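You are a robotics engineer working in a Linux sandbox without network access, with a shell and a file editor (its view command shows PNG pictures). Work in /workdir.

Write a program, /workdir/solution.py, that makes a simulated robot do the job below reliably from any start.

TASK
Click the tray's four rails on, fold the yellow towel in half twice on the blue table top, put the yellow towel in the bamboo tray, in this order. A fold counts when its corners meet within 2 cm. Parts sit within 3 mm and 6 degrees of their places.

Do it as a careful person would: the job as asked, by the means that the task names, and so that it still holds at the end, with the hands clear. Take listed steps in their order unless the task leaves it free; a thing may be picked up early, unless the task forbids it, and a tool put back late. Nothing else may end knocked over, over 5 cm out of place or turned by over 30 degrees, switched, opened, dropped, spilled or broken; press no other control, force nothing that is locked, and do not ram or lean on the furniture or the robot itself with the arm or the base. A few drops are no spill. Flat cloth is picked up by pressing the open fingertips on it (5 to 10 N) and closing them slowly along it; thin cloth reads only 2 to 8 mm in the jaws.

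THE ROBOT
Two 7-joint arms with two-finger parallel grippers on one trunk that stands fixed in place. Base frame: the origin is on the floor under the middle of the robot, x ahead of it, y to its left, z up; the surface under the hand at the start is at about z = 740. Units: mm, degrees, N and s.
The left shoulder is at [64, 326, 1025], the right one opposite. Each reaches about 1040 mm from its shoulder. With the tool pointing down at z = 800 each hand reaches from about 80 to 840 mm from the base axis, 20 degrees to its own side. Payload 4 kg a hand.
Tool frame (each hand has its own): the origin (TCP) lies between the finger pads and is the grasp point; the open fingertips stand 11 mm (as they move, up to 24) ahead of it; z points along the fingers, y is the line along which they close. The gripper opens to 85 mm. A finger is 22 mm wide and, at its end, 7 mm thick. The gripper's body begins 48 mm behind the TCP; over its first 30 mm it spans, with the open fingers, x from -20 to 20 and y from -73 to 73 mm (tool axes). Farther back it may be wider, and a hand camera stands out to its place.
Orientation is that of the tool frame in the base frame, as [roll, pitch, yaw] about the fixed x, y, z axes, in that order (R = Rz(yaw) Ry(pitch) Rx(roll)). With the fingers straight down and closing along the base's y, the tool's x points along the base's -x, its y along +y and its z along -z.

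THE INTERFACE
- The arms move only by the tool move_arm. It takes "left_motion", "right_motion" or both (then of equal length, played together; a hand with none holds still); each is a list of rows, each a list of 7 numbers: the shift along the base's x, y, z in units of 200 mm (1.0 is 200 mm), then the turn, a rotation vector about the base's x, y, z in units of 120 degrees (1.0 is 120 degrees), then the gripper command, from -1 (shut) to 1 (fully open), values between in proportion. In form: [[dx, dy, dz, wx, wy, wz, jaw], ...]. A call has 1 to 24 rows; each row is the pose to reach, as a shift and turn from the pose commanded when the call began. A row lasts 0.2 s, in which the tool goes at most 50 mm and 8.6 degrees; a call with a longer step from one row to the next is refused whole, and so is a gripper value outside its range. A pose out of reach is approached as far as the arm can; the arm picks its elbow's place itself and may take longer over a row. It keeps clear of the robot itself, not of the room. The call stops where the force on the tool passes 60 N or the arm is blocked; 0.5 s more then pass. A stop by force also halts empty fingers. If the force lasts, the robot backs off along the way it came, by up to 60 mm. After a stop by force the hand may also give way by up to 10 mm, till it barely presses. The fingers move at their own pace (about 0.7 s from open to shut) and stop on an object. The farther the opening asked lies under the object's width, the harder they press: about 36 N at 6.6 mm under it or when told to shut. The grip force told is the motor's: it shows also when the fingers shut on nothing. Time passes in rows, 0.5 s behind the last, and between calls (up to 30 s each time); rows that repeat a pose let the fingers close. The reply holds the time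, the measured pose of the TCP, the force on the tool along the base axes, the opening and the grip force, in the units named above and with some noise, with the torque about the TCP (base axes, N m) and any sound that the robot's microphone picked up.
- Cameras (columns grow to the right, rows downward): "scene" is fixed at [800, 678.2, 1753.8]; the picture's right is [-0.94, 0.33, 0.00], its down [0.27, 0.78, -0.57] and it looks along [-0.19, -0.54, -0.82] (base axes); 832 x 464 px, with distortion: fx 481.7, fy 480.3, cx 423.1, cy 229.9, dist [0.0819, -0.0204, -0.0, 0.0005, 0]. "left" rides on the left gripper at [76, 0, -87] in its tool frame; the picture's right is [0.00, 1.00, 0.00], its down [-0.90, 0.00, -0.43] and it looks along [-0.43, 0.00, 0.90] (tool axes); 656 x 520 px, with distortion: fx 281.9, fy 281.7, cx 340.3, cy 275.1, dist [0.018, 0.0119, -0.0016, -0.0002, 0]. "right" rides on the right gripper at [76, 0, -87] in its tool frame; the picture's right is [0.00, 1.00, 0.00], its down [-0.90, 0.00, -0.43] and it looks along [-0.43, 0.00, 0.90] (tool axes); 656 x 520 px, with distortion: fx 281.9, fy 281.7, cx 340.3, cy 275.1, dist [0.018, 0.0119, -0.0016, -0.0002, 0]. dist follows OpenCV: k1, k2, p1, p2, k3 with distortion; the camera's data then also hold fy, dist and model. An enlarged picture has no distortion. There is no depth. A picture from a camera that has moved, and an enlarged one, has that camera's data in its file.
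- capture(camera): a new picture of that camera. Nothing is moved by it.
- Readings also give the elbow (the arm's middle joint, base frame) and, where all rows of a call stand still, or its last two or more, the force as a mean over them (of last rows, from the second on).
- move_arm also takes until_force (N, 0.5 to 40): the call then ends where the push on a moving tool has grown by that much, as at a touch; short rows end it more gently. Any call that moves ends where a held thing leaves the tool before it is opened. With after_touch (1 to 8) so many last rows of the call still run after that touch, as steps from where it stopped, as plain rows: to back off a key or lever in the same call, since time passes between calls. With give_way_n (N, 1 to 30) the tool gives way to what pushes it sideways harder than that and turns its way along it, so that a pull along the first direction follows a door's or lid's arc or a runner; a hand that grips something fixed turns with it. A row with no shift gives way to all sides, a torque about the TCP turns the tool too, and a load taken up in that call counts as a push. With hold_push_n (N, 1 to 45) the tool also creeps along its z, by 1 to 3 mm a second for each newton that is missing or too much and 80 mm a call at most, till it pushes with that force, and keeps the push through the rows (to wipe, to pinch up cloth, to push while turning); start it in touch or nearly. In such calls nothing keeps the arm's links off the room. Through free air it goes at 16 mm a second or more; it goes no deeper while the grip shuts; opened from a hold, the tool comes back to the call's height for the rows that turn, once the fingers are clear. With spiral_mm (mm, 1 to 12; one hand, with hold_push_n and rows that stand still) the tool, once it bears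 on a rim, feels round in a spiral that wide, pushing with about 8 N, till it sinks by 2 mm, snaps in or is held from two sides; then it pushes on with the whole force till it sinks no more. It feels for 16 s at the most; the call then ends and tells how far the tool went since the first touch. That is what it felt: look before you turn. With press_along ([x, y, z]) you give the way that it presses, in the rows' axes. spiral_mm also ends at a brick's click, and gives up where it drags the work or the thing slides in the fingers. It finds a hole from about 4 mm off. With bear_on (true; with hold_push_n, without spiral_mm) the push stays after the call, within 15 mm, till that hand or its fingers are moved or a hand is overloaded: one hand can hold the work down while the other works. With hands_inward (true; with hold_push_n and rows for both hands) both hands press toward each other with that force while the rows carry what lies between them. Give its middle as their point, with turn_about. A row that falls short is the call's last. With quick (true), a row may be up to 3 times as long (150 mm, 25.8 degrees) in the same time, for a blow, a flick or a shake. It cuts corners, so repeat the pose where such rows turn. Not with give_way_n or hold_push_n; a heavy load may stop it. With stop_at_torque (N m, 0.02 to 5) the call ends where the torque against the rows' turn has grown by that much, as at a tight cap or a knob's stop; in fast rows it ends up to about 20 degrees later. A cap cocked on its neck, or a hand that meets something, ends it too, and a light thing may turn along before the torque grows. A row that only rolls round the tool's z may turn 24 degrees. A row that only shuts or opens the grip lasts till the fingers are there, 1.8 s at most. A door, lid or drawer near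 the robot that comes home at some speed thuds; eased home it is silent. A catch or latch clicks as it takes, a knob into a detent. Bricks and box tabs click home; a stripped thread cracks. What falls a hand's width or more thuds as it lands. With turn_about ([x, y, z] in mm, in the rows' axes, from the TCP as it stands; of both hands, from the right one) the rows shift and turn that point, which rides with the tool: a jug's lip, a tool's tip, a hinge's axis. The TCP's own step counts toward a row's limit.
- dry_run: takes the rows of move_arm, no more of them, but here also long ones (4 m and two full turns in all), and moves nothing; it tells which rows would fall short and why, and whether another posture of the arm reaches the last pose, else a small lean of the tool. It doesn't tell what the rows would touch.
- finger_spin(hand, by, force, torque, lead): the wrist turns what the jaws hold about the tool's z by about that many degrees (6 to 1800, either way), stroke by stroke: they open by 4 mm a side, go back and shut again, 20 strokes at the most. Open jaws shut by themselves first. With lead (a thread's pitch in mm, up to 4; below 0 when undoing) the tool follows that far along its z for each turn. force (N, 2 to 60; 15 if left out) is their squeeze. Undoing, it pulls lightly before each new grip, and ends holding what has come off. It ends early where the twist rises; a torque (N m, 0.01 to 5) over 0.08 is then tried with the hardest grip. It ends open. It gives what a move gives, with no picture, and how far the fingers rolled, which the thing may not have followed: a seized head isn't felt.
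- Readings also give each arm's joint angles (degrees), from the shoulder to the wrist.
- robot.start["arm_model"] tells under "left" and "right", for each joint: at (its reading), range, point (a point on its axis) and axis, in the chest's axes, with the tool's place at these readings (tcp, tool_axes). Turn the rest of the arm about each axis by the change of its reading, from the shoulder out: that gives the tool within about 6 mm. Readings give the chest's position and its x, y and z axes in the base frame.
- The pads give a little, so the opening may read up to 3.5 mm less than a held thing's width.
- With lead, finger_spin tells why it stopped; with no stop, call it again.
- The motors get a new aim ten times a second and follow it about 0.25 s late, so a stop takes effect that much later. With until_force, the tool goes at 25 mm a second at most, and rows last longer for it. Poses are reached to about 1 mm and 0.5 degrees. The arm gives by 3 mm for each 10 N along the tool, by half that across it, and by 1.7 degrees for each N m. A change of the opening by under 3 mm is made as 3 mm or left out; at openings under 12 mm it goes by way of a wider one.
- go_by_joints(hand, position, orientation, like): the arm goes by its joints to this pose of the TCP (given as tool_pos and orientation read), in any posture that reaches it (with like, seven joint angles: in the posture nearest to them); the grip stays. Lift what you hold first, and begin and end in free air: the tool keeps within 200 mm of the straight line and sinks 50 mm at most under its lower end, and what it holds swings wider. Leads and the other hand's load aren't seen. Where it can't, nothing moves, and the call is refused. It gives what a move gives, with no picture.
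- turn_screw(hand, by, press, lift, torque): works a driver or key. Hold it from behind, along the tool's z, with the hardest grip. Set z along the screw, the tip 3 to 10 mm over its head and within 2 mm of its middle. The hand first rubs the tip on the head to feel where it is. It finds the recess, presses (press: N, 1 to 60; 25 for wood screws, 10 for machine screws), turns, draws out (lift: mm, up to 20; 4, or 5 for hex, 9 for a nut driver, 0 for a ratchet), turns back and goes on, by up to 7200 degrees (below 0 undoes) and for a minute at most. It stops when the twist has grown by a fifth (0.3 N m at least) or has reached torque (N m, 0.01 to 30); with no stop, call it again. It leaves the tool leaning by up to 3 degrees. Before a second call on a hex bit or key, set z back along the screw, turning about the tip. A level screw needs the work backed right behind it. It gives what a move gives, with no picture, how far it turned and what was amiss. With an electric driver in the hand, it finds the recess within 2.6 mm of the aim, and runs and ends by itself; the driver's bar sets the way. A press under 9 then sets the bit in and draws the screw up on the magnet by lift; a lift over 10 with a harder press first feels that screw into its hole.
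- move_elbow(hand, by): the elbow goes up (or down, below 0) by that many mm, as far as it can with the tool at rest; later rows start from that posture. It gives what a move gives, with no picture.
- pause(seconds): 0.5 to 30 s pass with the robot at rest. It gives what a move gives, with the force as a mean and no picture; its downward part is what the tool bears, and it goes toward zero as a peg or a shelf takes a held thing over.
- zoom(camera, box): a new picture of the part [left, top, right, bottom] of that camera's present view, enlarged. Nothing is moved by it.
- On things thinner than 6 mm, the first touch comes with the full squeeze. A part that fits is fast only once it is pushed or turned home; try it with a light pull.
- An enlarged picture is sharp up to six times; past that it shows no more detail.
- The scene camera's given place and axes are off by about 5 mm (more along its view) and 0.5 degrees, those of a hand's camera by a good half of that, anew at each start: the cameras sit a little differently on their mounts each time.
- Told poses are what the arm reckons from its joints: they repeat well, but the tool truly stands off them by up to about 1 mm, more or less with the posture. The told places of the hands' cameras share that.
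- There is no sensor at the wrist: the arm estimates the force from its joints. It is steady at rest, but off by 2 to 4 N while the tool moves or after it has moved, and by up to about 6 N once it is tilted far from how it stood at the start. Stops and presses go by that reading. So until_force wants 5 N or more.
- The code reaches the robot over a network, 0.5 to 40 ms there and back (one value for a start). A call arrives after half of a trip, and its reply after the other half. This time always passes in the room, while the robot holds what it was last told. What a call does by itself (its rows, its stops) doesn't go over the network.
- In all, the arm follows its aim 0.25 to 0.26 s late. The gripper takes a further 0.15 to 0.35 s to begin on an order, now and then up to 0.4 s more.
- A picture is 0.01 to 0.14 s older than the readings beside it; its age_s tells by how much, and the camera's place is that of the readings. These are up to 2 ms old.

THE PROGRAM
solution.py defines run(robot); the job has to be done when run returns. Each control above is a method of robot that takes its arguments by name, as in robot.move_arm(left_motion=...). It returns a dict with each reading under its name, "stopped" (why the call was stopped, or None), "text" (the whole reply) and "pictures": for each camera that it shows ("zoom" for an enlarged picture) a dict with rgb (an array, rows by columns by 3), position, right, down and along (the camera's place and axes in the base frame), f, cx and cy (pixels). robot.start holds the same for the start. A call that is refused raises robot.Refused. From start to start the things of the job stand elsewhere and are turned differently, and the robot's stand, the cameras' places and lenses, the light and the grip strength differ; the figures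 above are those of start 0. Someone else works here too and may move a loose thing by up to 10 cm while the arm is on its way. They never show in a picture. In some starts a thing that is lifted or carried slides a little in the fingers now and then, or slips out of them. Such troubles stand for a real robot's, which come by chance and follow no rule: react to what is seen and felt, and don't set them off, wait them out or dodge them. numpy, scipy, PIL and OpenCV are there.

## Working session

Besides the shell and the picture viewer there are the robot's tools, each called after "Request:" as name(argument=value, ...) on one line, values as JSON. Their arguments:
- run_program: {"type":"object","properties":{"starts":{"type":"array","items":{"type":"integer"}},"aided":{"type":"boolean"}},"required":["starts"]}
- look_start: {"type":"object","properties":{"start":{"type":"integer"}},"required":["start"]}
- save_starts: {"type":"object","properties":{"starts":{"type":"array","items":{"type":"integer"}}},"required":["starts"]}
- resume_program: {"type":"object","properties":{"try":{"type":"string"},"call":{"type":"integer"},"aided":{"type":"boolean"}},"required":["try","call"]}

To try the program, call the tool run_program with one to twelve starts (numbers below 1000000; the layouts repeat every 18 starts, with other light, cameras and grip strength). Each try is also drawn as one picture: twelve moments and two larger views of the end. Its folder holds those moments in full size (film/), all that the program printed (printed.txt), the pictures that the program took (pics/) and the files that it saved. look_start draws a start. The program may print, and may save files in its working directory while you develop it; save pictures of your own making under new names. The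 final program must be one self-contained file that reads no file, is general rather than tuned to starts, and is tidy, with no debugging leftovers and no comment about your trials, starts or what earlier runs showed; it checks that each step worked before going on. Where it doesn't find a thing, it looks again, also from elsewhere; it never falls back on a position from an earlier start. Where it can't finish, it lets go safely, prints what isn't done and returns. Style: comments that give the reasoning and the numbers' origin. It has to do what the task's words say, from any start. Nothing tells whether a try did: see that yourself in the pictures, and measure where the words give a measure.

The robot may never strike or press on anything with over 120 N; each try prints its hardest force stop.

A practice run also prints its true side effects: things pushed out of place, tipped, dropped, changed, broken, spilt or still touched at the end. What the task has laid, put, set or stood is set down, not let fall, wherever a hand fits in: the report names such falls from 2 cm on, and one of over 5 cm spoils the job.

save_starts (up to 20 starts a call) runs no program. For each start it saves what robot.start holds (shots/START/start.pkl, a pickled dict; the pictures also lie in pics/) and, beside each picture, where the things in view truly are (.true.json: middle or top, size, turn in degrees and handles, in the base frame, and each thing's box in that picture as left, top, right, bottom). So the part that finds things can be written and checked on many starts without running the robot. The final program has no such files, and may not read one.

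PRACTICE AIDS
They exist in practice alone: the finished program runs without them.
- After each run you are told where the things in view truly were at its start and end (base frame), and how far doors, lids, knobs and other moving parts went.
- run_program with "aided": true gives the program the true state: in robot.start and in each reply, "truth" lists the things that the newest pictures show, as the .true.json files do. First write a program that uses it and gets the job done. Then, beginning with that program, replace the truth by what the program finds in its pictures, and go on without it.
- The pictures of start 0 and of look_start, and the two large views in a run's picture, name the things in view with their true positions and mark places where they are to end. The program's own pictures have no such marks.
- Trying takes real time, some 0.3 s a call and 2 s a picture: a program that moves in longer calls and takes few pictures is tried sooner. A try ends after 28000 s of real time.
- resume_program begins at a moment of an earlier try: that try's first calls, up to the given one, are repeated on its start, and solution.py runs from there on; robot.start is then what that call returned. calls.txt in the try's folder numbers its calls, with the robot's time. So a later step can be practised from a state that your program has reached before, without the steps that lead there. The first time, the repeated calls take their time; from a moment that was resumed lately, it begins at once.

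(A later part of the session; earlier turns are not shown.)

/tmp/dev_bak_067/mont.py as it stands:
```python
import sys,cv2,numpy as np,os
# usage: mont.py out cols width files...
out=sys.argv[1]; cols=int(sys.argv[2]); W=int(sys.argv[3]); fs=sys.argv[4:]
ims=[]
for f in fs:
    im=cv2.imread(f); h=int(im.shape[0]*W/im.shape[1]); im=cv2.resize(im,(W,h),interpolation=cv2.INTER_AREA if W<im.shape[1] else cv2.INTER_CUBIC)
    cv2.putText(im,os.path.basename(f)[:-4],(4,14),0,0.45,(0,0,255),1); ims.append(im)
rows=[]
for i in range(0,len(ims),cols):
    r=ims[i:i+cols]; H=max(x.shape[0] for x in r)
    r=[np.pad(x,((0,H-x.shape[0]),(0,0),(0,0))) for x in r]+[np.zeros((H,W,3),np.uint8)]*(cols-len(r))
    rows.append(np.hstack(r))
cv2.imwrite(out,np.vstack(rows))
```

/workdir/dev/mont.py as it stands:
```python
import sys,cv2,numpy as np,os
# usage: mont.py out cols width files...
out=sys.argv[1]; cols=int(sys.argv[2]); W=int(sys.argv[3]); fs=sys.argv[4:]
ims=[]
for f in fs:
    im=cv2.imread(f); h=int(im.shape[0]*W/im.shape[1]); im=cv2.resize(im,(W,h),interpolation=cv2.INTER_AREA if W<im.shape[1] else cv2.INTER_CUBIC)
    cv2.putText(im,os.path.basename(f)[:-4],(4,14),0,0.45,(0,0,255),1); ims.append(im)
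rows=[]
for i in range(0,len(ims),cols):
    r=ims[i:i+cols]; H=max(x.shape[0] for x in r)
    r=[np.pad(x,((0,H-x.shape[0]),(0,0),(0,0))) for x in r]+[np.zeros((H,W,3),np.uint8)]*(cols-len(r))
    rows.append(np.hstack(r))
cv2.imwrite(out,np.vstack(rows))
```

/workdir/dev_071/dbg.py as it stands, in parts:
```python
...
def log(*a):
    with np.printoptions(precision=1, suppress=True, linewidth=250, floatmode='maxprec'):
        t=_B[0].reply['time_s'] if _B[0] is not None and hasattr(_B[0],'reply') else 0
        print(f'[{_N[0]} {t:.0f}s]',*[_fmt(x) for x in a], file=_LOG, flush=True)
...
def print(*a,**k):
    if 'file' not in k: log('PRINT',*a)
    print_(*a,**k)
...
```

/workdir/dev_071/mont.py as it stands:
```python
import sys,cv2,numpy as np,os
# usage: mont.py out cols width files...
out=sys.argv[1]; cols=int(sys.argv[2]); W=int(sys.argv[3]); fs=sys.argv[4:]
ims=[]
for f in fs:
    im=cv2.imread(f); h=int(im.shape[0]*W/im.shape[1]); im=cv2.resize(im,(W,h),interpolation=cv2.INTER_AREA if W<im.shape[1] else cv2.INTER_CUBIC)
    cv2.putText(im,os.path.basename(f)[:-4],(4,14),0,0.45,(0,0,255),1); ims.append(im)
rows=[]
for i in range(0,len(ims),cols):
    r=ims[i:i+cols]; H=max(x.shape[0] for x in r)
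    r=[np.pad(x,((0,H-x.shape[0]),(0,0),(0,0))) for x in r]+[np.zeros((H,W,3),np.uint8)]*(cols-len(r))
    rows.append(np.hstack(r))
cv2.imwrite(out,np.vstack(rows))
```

View /workdir/pics/m.png

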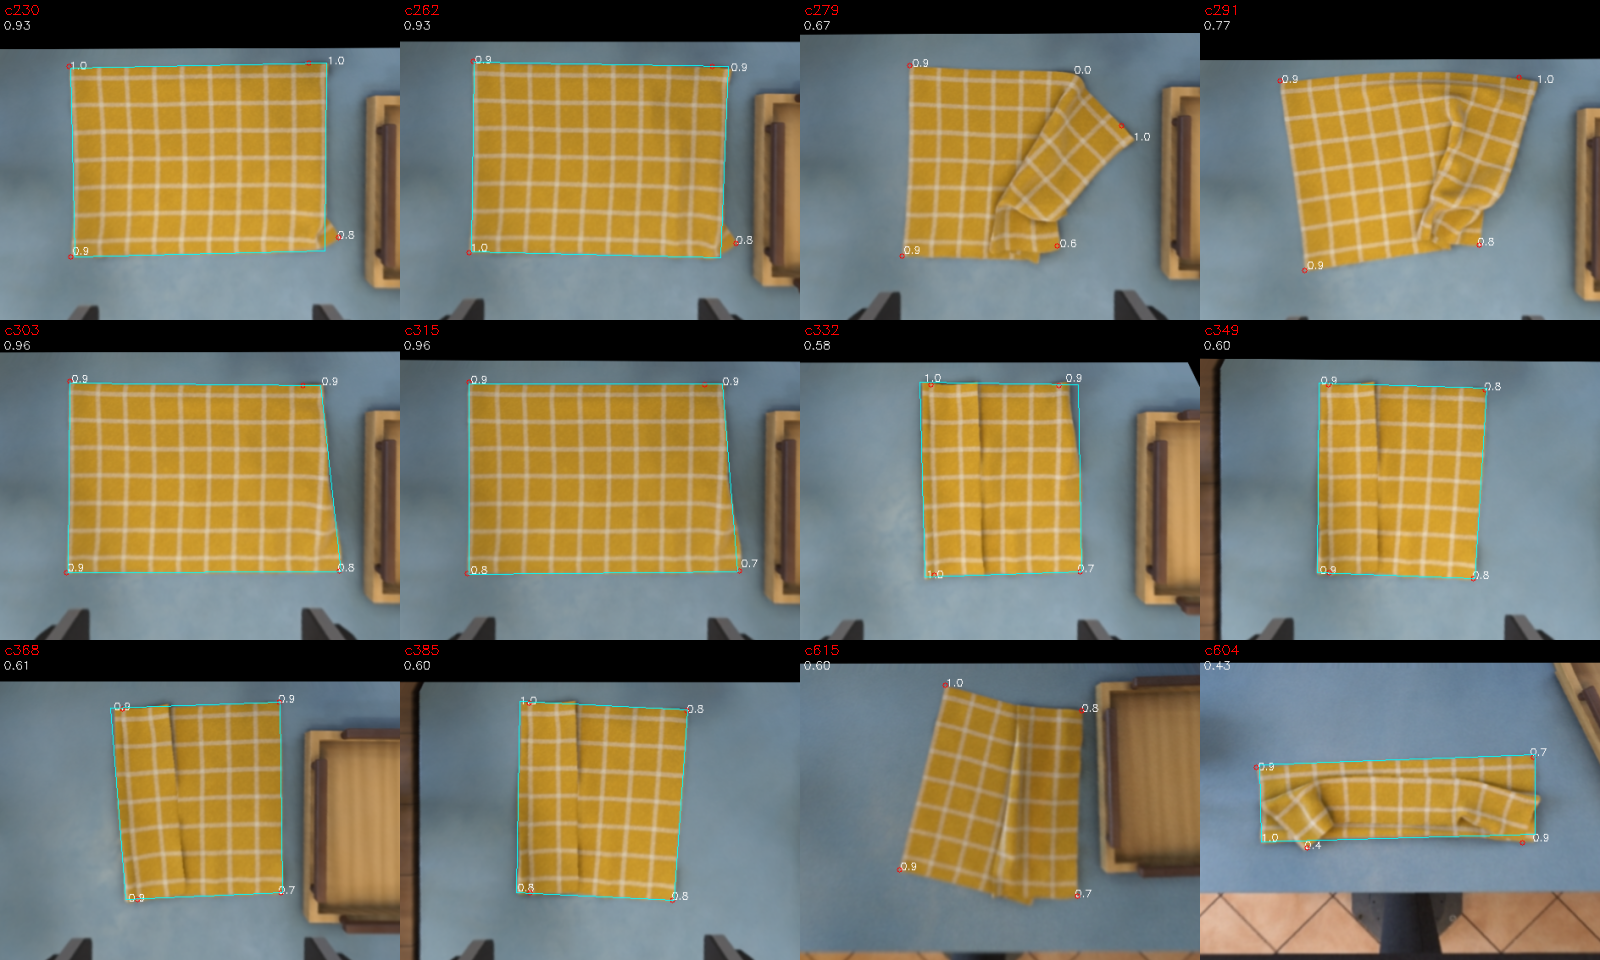

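```bash
cd /workdir; cat > /tmp/u.py <<'EOF'
import re,glob,sys
out=[]
for d in sorted(glob.glob(f'/workdir/runs/{sys.argv[1]}_*')):
    L=open(d+'/log.txt').read().split('\n'); S=[(i,int(l[1:].split()[0])) for i,l in enumerate(L) if ' see ' in l]
    for i,l in enumerate(L):
        if '< unroll' in l:
            a=[n for j,n in S if j<i][-1]; b=[n for j,n in S if j>i]
            w=L[i-1].split(' w ')[1].split(' tips')[0] if ' w ' in L[i-1] else ''
            print(d[-3:],a,b[:2],l.split('None')[1],w,file=sys.stderr)
            if b and d[-3:] in sys.argv[2:]: out+=[f'{d}/c{a:03d}.png',f'{d}/c{b[0]:03d}.png']
print(' '.join(out))
EOF
F=$(python3 /tmp/u.py 072 112 113 114 116 119 120 124 111); python3 dev/mont.py pics/m.png 6 300 $(echo $F | cut -d' ' -f1-30)
```

```text
103 268 [285, 297]  side 3 [ 7.2  6.4  3.3 30.8] [425.7 315.7 396.5 301.8] 0.00 2.90
103 321 [338, 355]  side 1 [ 2.8  3.3  3.6 15.3] [420.  312.6 430.9 311.4] 2.00 2.00
111 296 [313, 333]  side 3 [21.6  9.7 17.  25.6] [473.4 321.8 411.7 271.7] 0.00 2.30
111 394 [409, 424]  side 2 [ 7.6  5.9 13.8 13.8] [459.5 308.3 438.2 318.8] 2.00 2.00
112 284 [301, 313]  side 3 [4.2 4.3 6.  5.2] [394.6 304.8 406.1 317.6] 0.00 2.10
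112 346 [363, 375]  side 1 [4.1 4.1 3.6 3.9] [403.7 312.1 401.8 315.3] 2.10 2.10
113 219 [234, 249]  side 2 [ 6.6  6.6 27.2 15.1] [452.3 289.2 407.3 289.9] 1.90 1.90
113 425 [442, 459]  side 1 [8.8 8.8 4.9 8.8] [455.8 308.5 419.  312.3] 1.90 1.90
114 246 [263, 282]  side 3 [ 3.6  3.7 17.1 18.9] [424.8 314.  405.  307.3] 2.00 3.60
115 270 [287, 299]  side 3 [ 7.2  7.2 19.8 19.8] [429.7 318.9 414.1 297. ] 0.00 2.50
115 323 [340, 357]  side 1 [4.5 4.5 9.7 9.7] [420.9 314.7 450.6 309. ] 2.00 2.00
117 262 [279, 291]  side 3 [ 3.8  4.   5.6 23.7] [420.4 312.4 411.8 316.4] 0.00 1.90
117 315 [332, 349]  side 1 [2.5 3.8 3.8 8.7] [419.5 314.8 443.7 312.4] 1.90 1.90
122 329 [344, 356]  side 2 [ 6.8 26.6 26.6  8.3] [443.7 338.8 406.8 265.3] 1.90 1.90
122 425 [440, 454]  side 2 [ 3.7  3.6 13.6  2.3] [453.8 317.3 453.1 294.4] 1.90 1.90
124 281 [300, 315]  side 3 [ 3.   3.2 26.9 36.3] [440.4 287.8 391.2 282.2] 1.60 2.30
```

View /workdir/pics/m.png

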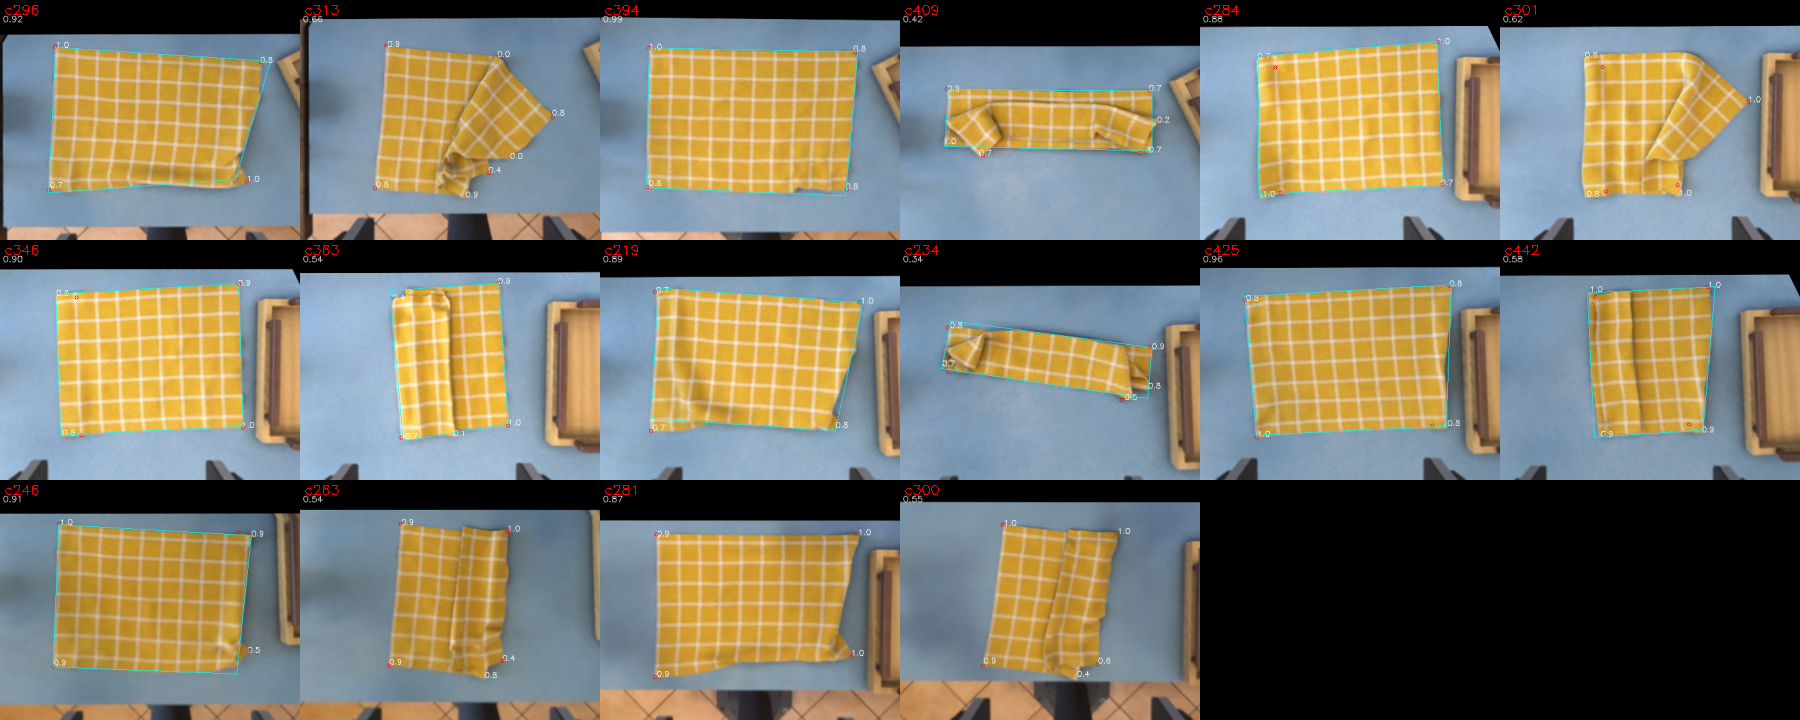

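```bash
cd /workdir; for s in 120 112 116; do echo == $s; sed -n '/SPREAD/,/FOLD1/p' runs/072_start$s/log.txt | grep -v -E "^ |TRIAL|corners" | cut -c1-190 | sed -n '2,3p;$!{h};' ; sed -n '/SPREAD/,/FOLD1/p' runs/072_start$s/log.txt | tail -7 | cut -c1-190; done; F=""; for s in 120 112 116; do n=$(grep FOLD1 runs/072_start$s/log.txt | sed 's/\[//; s/ .*//'); F="$F runs/072_start$s/c$n.png"; done; python3 dev/mont.py pics/m.png 3 470 $F
```

```text
== 120
[370 497s]   pinched [[346,184,3],[396,-218,1],[703,-187,1],[639,215,8]] (405 309 407 295 515 497) w 3.20 8.80 tips [[626,213,1],[366,181,1]] top 21
[373 505s]   carried [[384,-20,443],[396,-7,19],[392,299,28],[385,267,449]] (424 306 422 287 523 510) w 2.70 2.40 tips [[385,256,442],[385,-6,443]] top 462
[389 525s]    corners ([423.7 301.4] [435.  -8.])
[393 530s] TRIAL (0.88 -7.50) crease (-0.50 -1.50)
[394 530s]   at C [[521,-8,57],[435,-6,4],[423,301,1],[511,277,62]] (101 307 110 285 329 299) w 2.70 2.40 tips [[511,267,55],[522,5,56]] top 75
[397 533s]   open [[450,0,4],[436,-5,4],[414,302,1],[426,282,3]] (15 308 23 283 304 287) w 44.4 44.0 tips [[444,280,32],[465,18,31]] top 24
[401 536s]   off [[450,0,4],[436,-5,4],[414,302,1],[426,282,3]] (15 308 23 283 304 287) w 44.4 44.0 tips [[443,281,112],[465,18,111]] top 24
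[406 539s] see 0.51 [[450,0,744],[436,-5,744],[414,302,741],[426,282,743]] (15 308 23 283 304 287) 0.50 764
[406 539s] FOLD1 [325.5 223.8 313.1 227.7] [4.4 4.4 3.  3.6] 1.20
== 112
[398 540s]   pinched [[399,229,4],[385,-178,1],[702,-188,4],[709,214,14]] (407 317 402 311 515 509) w 3.10 2.30 tips [[687,213,1],[417,227,1]] top 19
[401 548s]   carried [[384,-29,444],[400,0,17],[362,312,38],[385,281,456]] (428 315 420 310 531 521) w 3.10 2.30 tips [[385,261,443],[384,-11,441]] top 460
[437 590s]    corners ([434.8 311.6] [443.5  -4.8])
[441 594s] TRIAL (0.82 -6.00) crease (-2.50 -3.50)
[442 594s]   at C [[530,-8,58],[444,-5,2],[434,311,1],[521,300,68]] (103 316 110 308 338 321) w 3.10 2.30 tips [[522,280,55],[530,10,54]] top 72
[445 598s]   open [[455,2,3],[445,-4,1],[422,313,1],[424,307,8]] (12 318 9 307 313 312) w 43.9 44.7 tips [[455,293,32],[474,21,32]] top 18
[449 601s]   off [[455,2,3],[445,-4,1],[422,313,1],[424,307,8]] (12 318 9 307 313 312) w 43.9 44.5 tips [[455,292,111],[474,20,110]] top 18
[454 605s] see 0.51 [[455,2,743],[445,-4,741],[422,313,741],[424,307,748]] (12 318 9 307 313 312) 0.51 758
[454 605s] FOLD1 [322.7 224.3 315.6 226.8] [4.1 4.1 3.5 4.1] 2.78
== 116
[274 363s]   pinched [[392,206,1],[395,-201,1],[701,-172,1],[705,206,2]] (407 307 378 313 488 512) w 4.30 2.30 tips [[688,205,1],[412,206,2]] top 18
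[277 371s]   carried [[384,-34,440],[407,-17,16],[369,287,23],[384,278,443]] (425 306 420 312 526 520) w 2.90 2.30 tips [[385,263,442],[385,-13,441]] top 458
[283 380s]    corners ([423.  283.8] [424.  -23.4])
[287 386s] TRIAL (0.90 0.00) crease (2.50 -2.50)
[288 386s]   at C [[510,-25,55],[425,-22,3],[428,286,9],[510,288,56]] (100 308 95 313 325 326) w 2.90 2.30 tips [[510,272,55],[511,-3,55]] top 71
[291 389s]   open [[418,-14,1],[425,-23,3],[420,288,3],[431,299,2]] (12 311 16 313 302 322) w 44.5 44.5 tips [[443,278,31],[454,2,32]] top 19
[295 391s]   off [[418,-14,1],[425,-23,3],[420,288,3],[431,299,2]] (12 311 16 313 302 322) w 44.5 44.5 tips [[443,278,112],[454,2,111]] top 19
[300 395s] see 0.52 [[418,-14,741],[425,-23,743],[420,288,743],[431,299,742]] (12 311 16 313 302 322) 0.51 759
[300 395s] FOLD1 [320.6 227.7 329.4 225.8] [ 6.6 13.8 13.8  8.3] 5.60
```

View /workdir/pics/m.png

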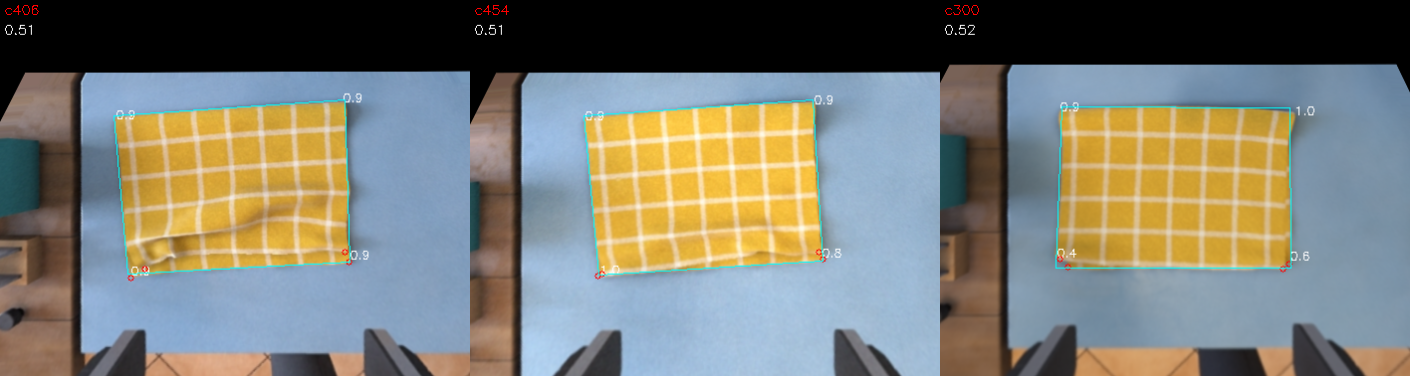

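```bash
cd /workdir; python3 dev/an5.py 072 FOLD1 FOLD2 112 116 | cut -c1-150; cat dev/offl.py; grep -E "guess" runs/072_start11[26]/log.txt; ls runs/072_start112/pics | grep png | sed -n '/^49/,/^54/p' | tr '\n' ' '; grep -n -E "scooped" runs/072_start112/log.txt | cut -c1-30
```

```text
start112
  pinched  P2b-R ( 27 711 -254) P2t (  2  -5   7) P1t ( 34 -312   2) P1b ( 25 -318   0) w 9.90 85.3  z [  2. 255.] top  25
  under    P2b-R ( 22 316 -31) P2t (  0  -5   7) P1t (-98 -301   2) P1b (-110 -299   0) w 9.90 70.5  z [62. 32.] top  85
  scooped  P2b-R ( 18 284  -6) P2t (  0  -9   5) P1t (-18 -318  27) P1b (-35 -279   0) w 9.90 2.90  z [62.  7.] top  79
  carried  P2b-R (-50  -4 -280) P2t (  4  15  16) P1t ( 46  -1 317) P1b ( 36   3 269) w 9.90 2.90  z [307. 317.] top  356
  at C     P2b-R (-25 -62 -37) P2t ( -3  32  -1) P1t ( 30  32  60) P1b ( 10  62  27) w 9.90 2.90  z [35. 39.] top  62
  open     P2b-R (-18 -45 -21) P2t ( -9  31  -1) P1t ( 25   8  35) P1b (  4  38   3) w 44.5 23.7  z [ 8. 23.] top  38
  off      P2b-R (-21  -1 -72) P2t ( -3  33  -1) P1t ( 24   0   9) P1b (  9  26   2) w 44.5 23.7  z [89. 74.] top  27
start116
  pinched  P2b-R ( 26 685 -254) P2t ( 11  10   0) P1t ( -1 -305  -1) P1b ( 11 -314   0) w 6.80 85.1  z [  1. 256.] top  24
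  under    P2b-R ( 31 301 -30) P2t ( 14   5  -1) P1t (-105 -286  -2) P1b (-94 -297  -1) w 4.00 70.0  z [62. 33.] top  86
  scooped  P2b-R ( 15 277  -6) P2t ( 12   8   0) P1t (-47 -296  22) P1b (-35 -301  22) w 4.00 2.30  z [62.  8.] top  86
  carried  P2b-R (-11   6 -284) P2t ( -5   8   2) P1t (-23  -5 304) P1b (-11 -10 310) w 4.00 2.30  z [307. 317.] top  348
  at C     P2b-R (-29 -58 -37) P2t (  2  10  -1) P1t ( -1  39  57) P1b ( 13  33  55) w 4.00 2.30  z [35. 39.] top  60
  open     P2b-R (-17 -41 -21) P2t (  0  10  -1) P1t ( -3  10  21) P1b (  7   9  30) w 43.6 24.5  z [ 8. 23.] top  33
  off      P2b-R (-20   5 -71) P2t (  4   9  -1) P1t ( -3   8   1) P1b (  6  -1   5) w 43.6 24.5  z [88. 73.] top  28
# offline walk through the fold routines with a fake robot: reach and wrist roll
import re,sys
src=''.join(open(f'/workdir/dev/{f}.py').read() for f in 'lib tray rails railwork towel towelwork foldwork'.split()); exec(src)
def arm(hand,q):
    z=axes(q)[:,2]; w=q[:3]-WRIST*z; line=w-SHOULDER[hand]; span=np.linalg.norm(line); line/=span
    a=np.arccos(np.clip((span**2+FOREARM**2-UPPER_ARM**2)/(2*span*FOREARM),-1,1)); f=line*np.cos(a)-unit(UP-line[2]*line)*np.sin(a)
    x0=unit(f-(f@z)*z); x=axes(q)[:,0]
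    return w,w-FOREARM*f,span,np.degrees(np.arccos(f@z)),np.degrees(np.arctan2(np.cross(x,x0)@z,x@x0))
class Fake(Bench):
    def __init__(s,table,tray): s.table=np.array(table,float); s.tray=np.array(tray,float); s.q={h:aside(h) for h in HANDS}
    def width(s,h): return max(4.5,s.q[h][6])
    def look(s,h): return None
    def go_empty(s,drift=0,**g): s.move(**g)
    def move(s,step=0,rest=0,**g):
        P_={h:np.atleast_2d(g[h]) for h in HANDS if h in g}; n=len(next(iter(P_.values())))
        for i in (range(n) if n<4 or len(P_)==2 and P_['left'][0][6]==0 else [n-1]):
            for h in P_: s.q[h]=P_[h][i]
            A={h:arm(h,s.q[h]) for h in HANDS}
            pts={h:np.vstack([np.linspace(A[h][1],A[h][0],12),np.linspace(A[h][0],s.q[h][:3]-100*axes(s.q[h])[:,2],12)]) for h in HANDS}
            if 'hold_push_n' not in g: print('|'.join('%4d %4d %3d h%4d l%3d %3d sp%3d b%3d r%4d'%(*(tip_of(s.q[h])-[0,0,740]),s.q[h][3],*s.q[h][4:6],*A[h][2:]) if h in P_ else ' '*43 for h in HANDS),'gap %d'%np.linalg.norm(pts['left'][:,None]-pts['right'],axis=2).min())
def find_corner(b,v,g,o): return g
def dbg_corners(*a): pass
def find_crease(*a): return 6
dbg_trial=dbg_mark=dbg_seen=dbg_corners
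R=lambda x0,x1,y0,y1:Shape(np.array([[x1,y0],[x1,y1],[x0,y1],[x0,y0]],float),np.zeros(4))
if __name__=='__main__':
    B=Fake((721,-65),(537,-330,90)); print('F1'); first_fold(B,R(432,745,-165,285)); m=B.towel
    print('F2'); second_fold(B,R(m[0]-112,m[0]+112,m[1]-156,m[1]+156)); m=B.towel
    print('ST'); S=R(-112,112,-78,78); S=Shape(m+S.corners@np.array([way(P['H']),way(P['H']+90)]),S.faults); print(S.corners); B.tray[1]=-290; stow(B,S)
runs/072_start112/log.txt:[465 624s]    guess [443.5  -3.4] seen [450.3  -9.3]
runs/072_start116/log.txt:[311 413s]    guess [418.8 -25.1] seen [434.9 -24.1]
490_right.png 492_scene.png 493_left.png 494_right.png 497_right.png 500_left.png 504_scene.png 508_right.png 509_scene.png 513_scene.png 516_scene.png 521_left.png 522_right.png 525_left.png 526_right.png 527_scene.png 530_scene.png 531_left.png 532_right.png 534_scene.png 535_left.png 536_right.png 539_right.png 542_right.png 75:[470 630s]   scooped [[456,
```

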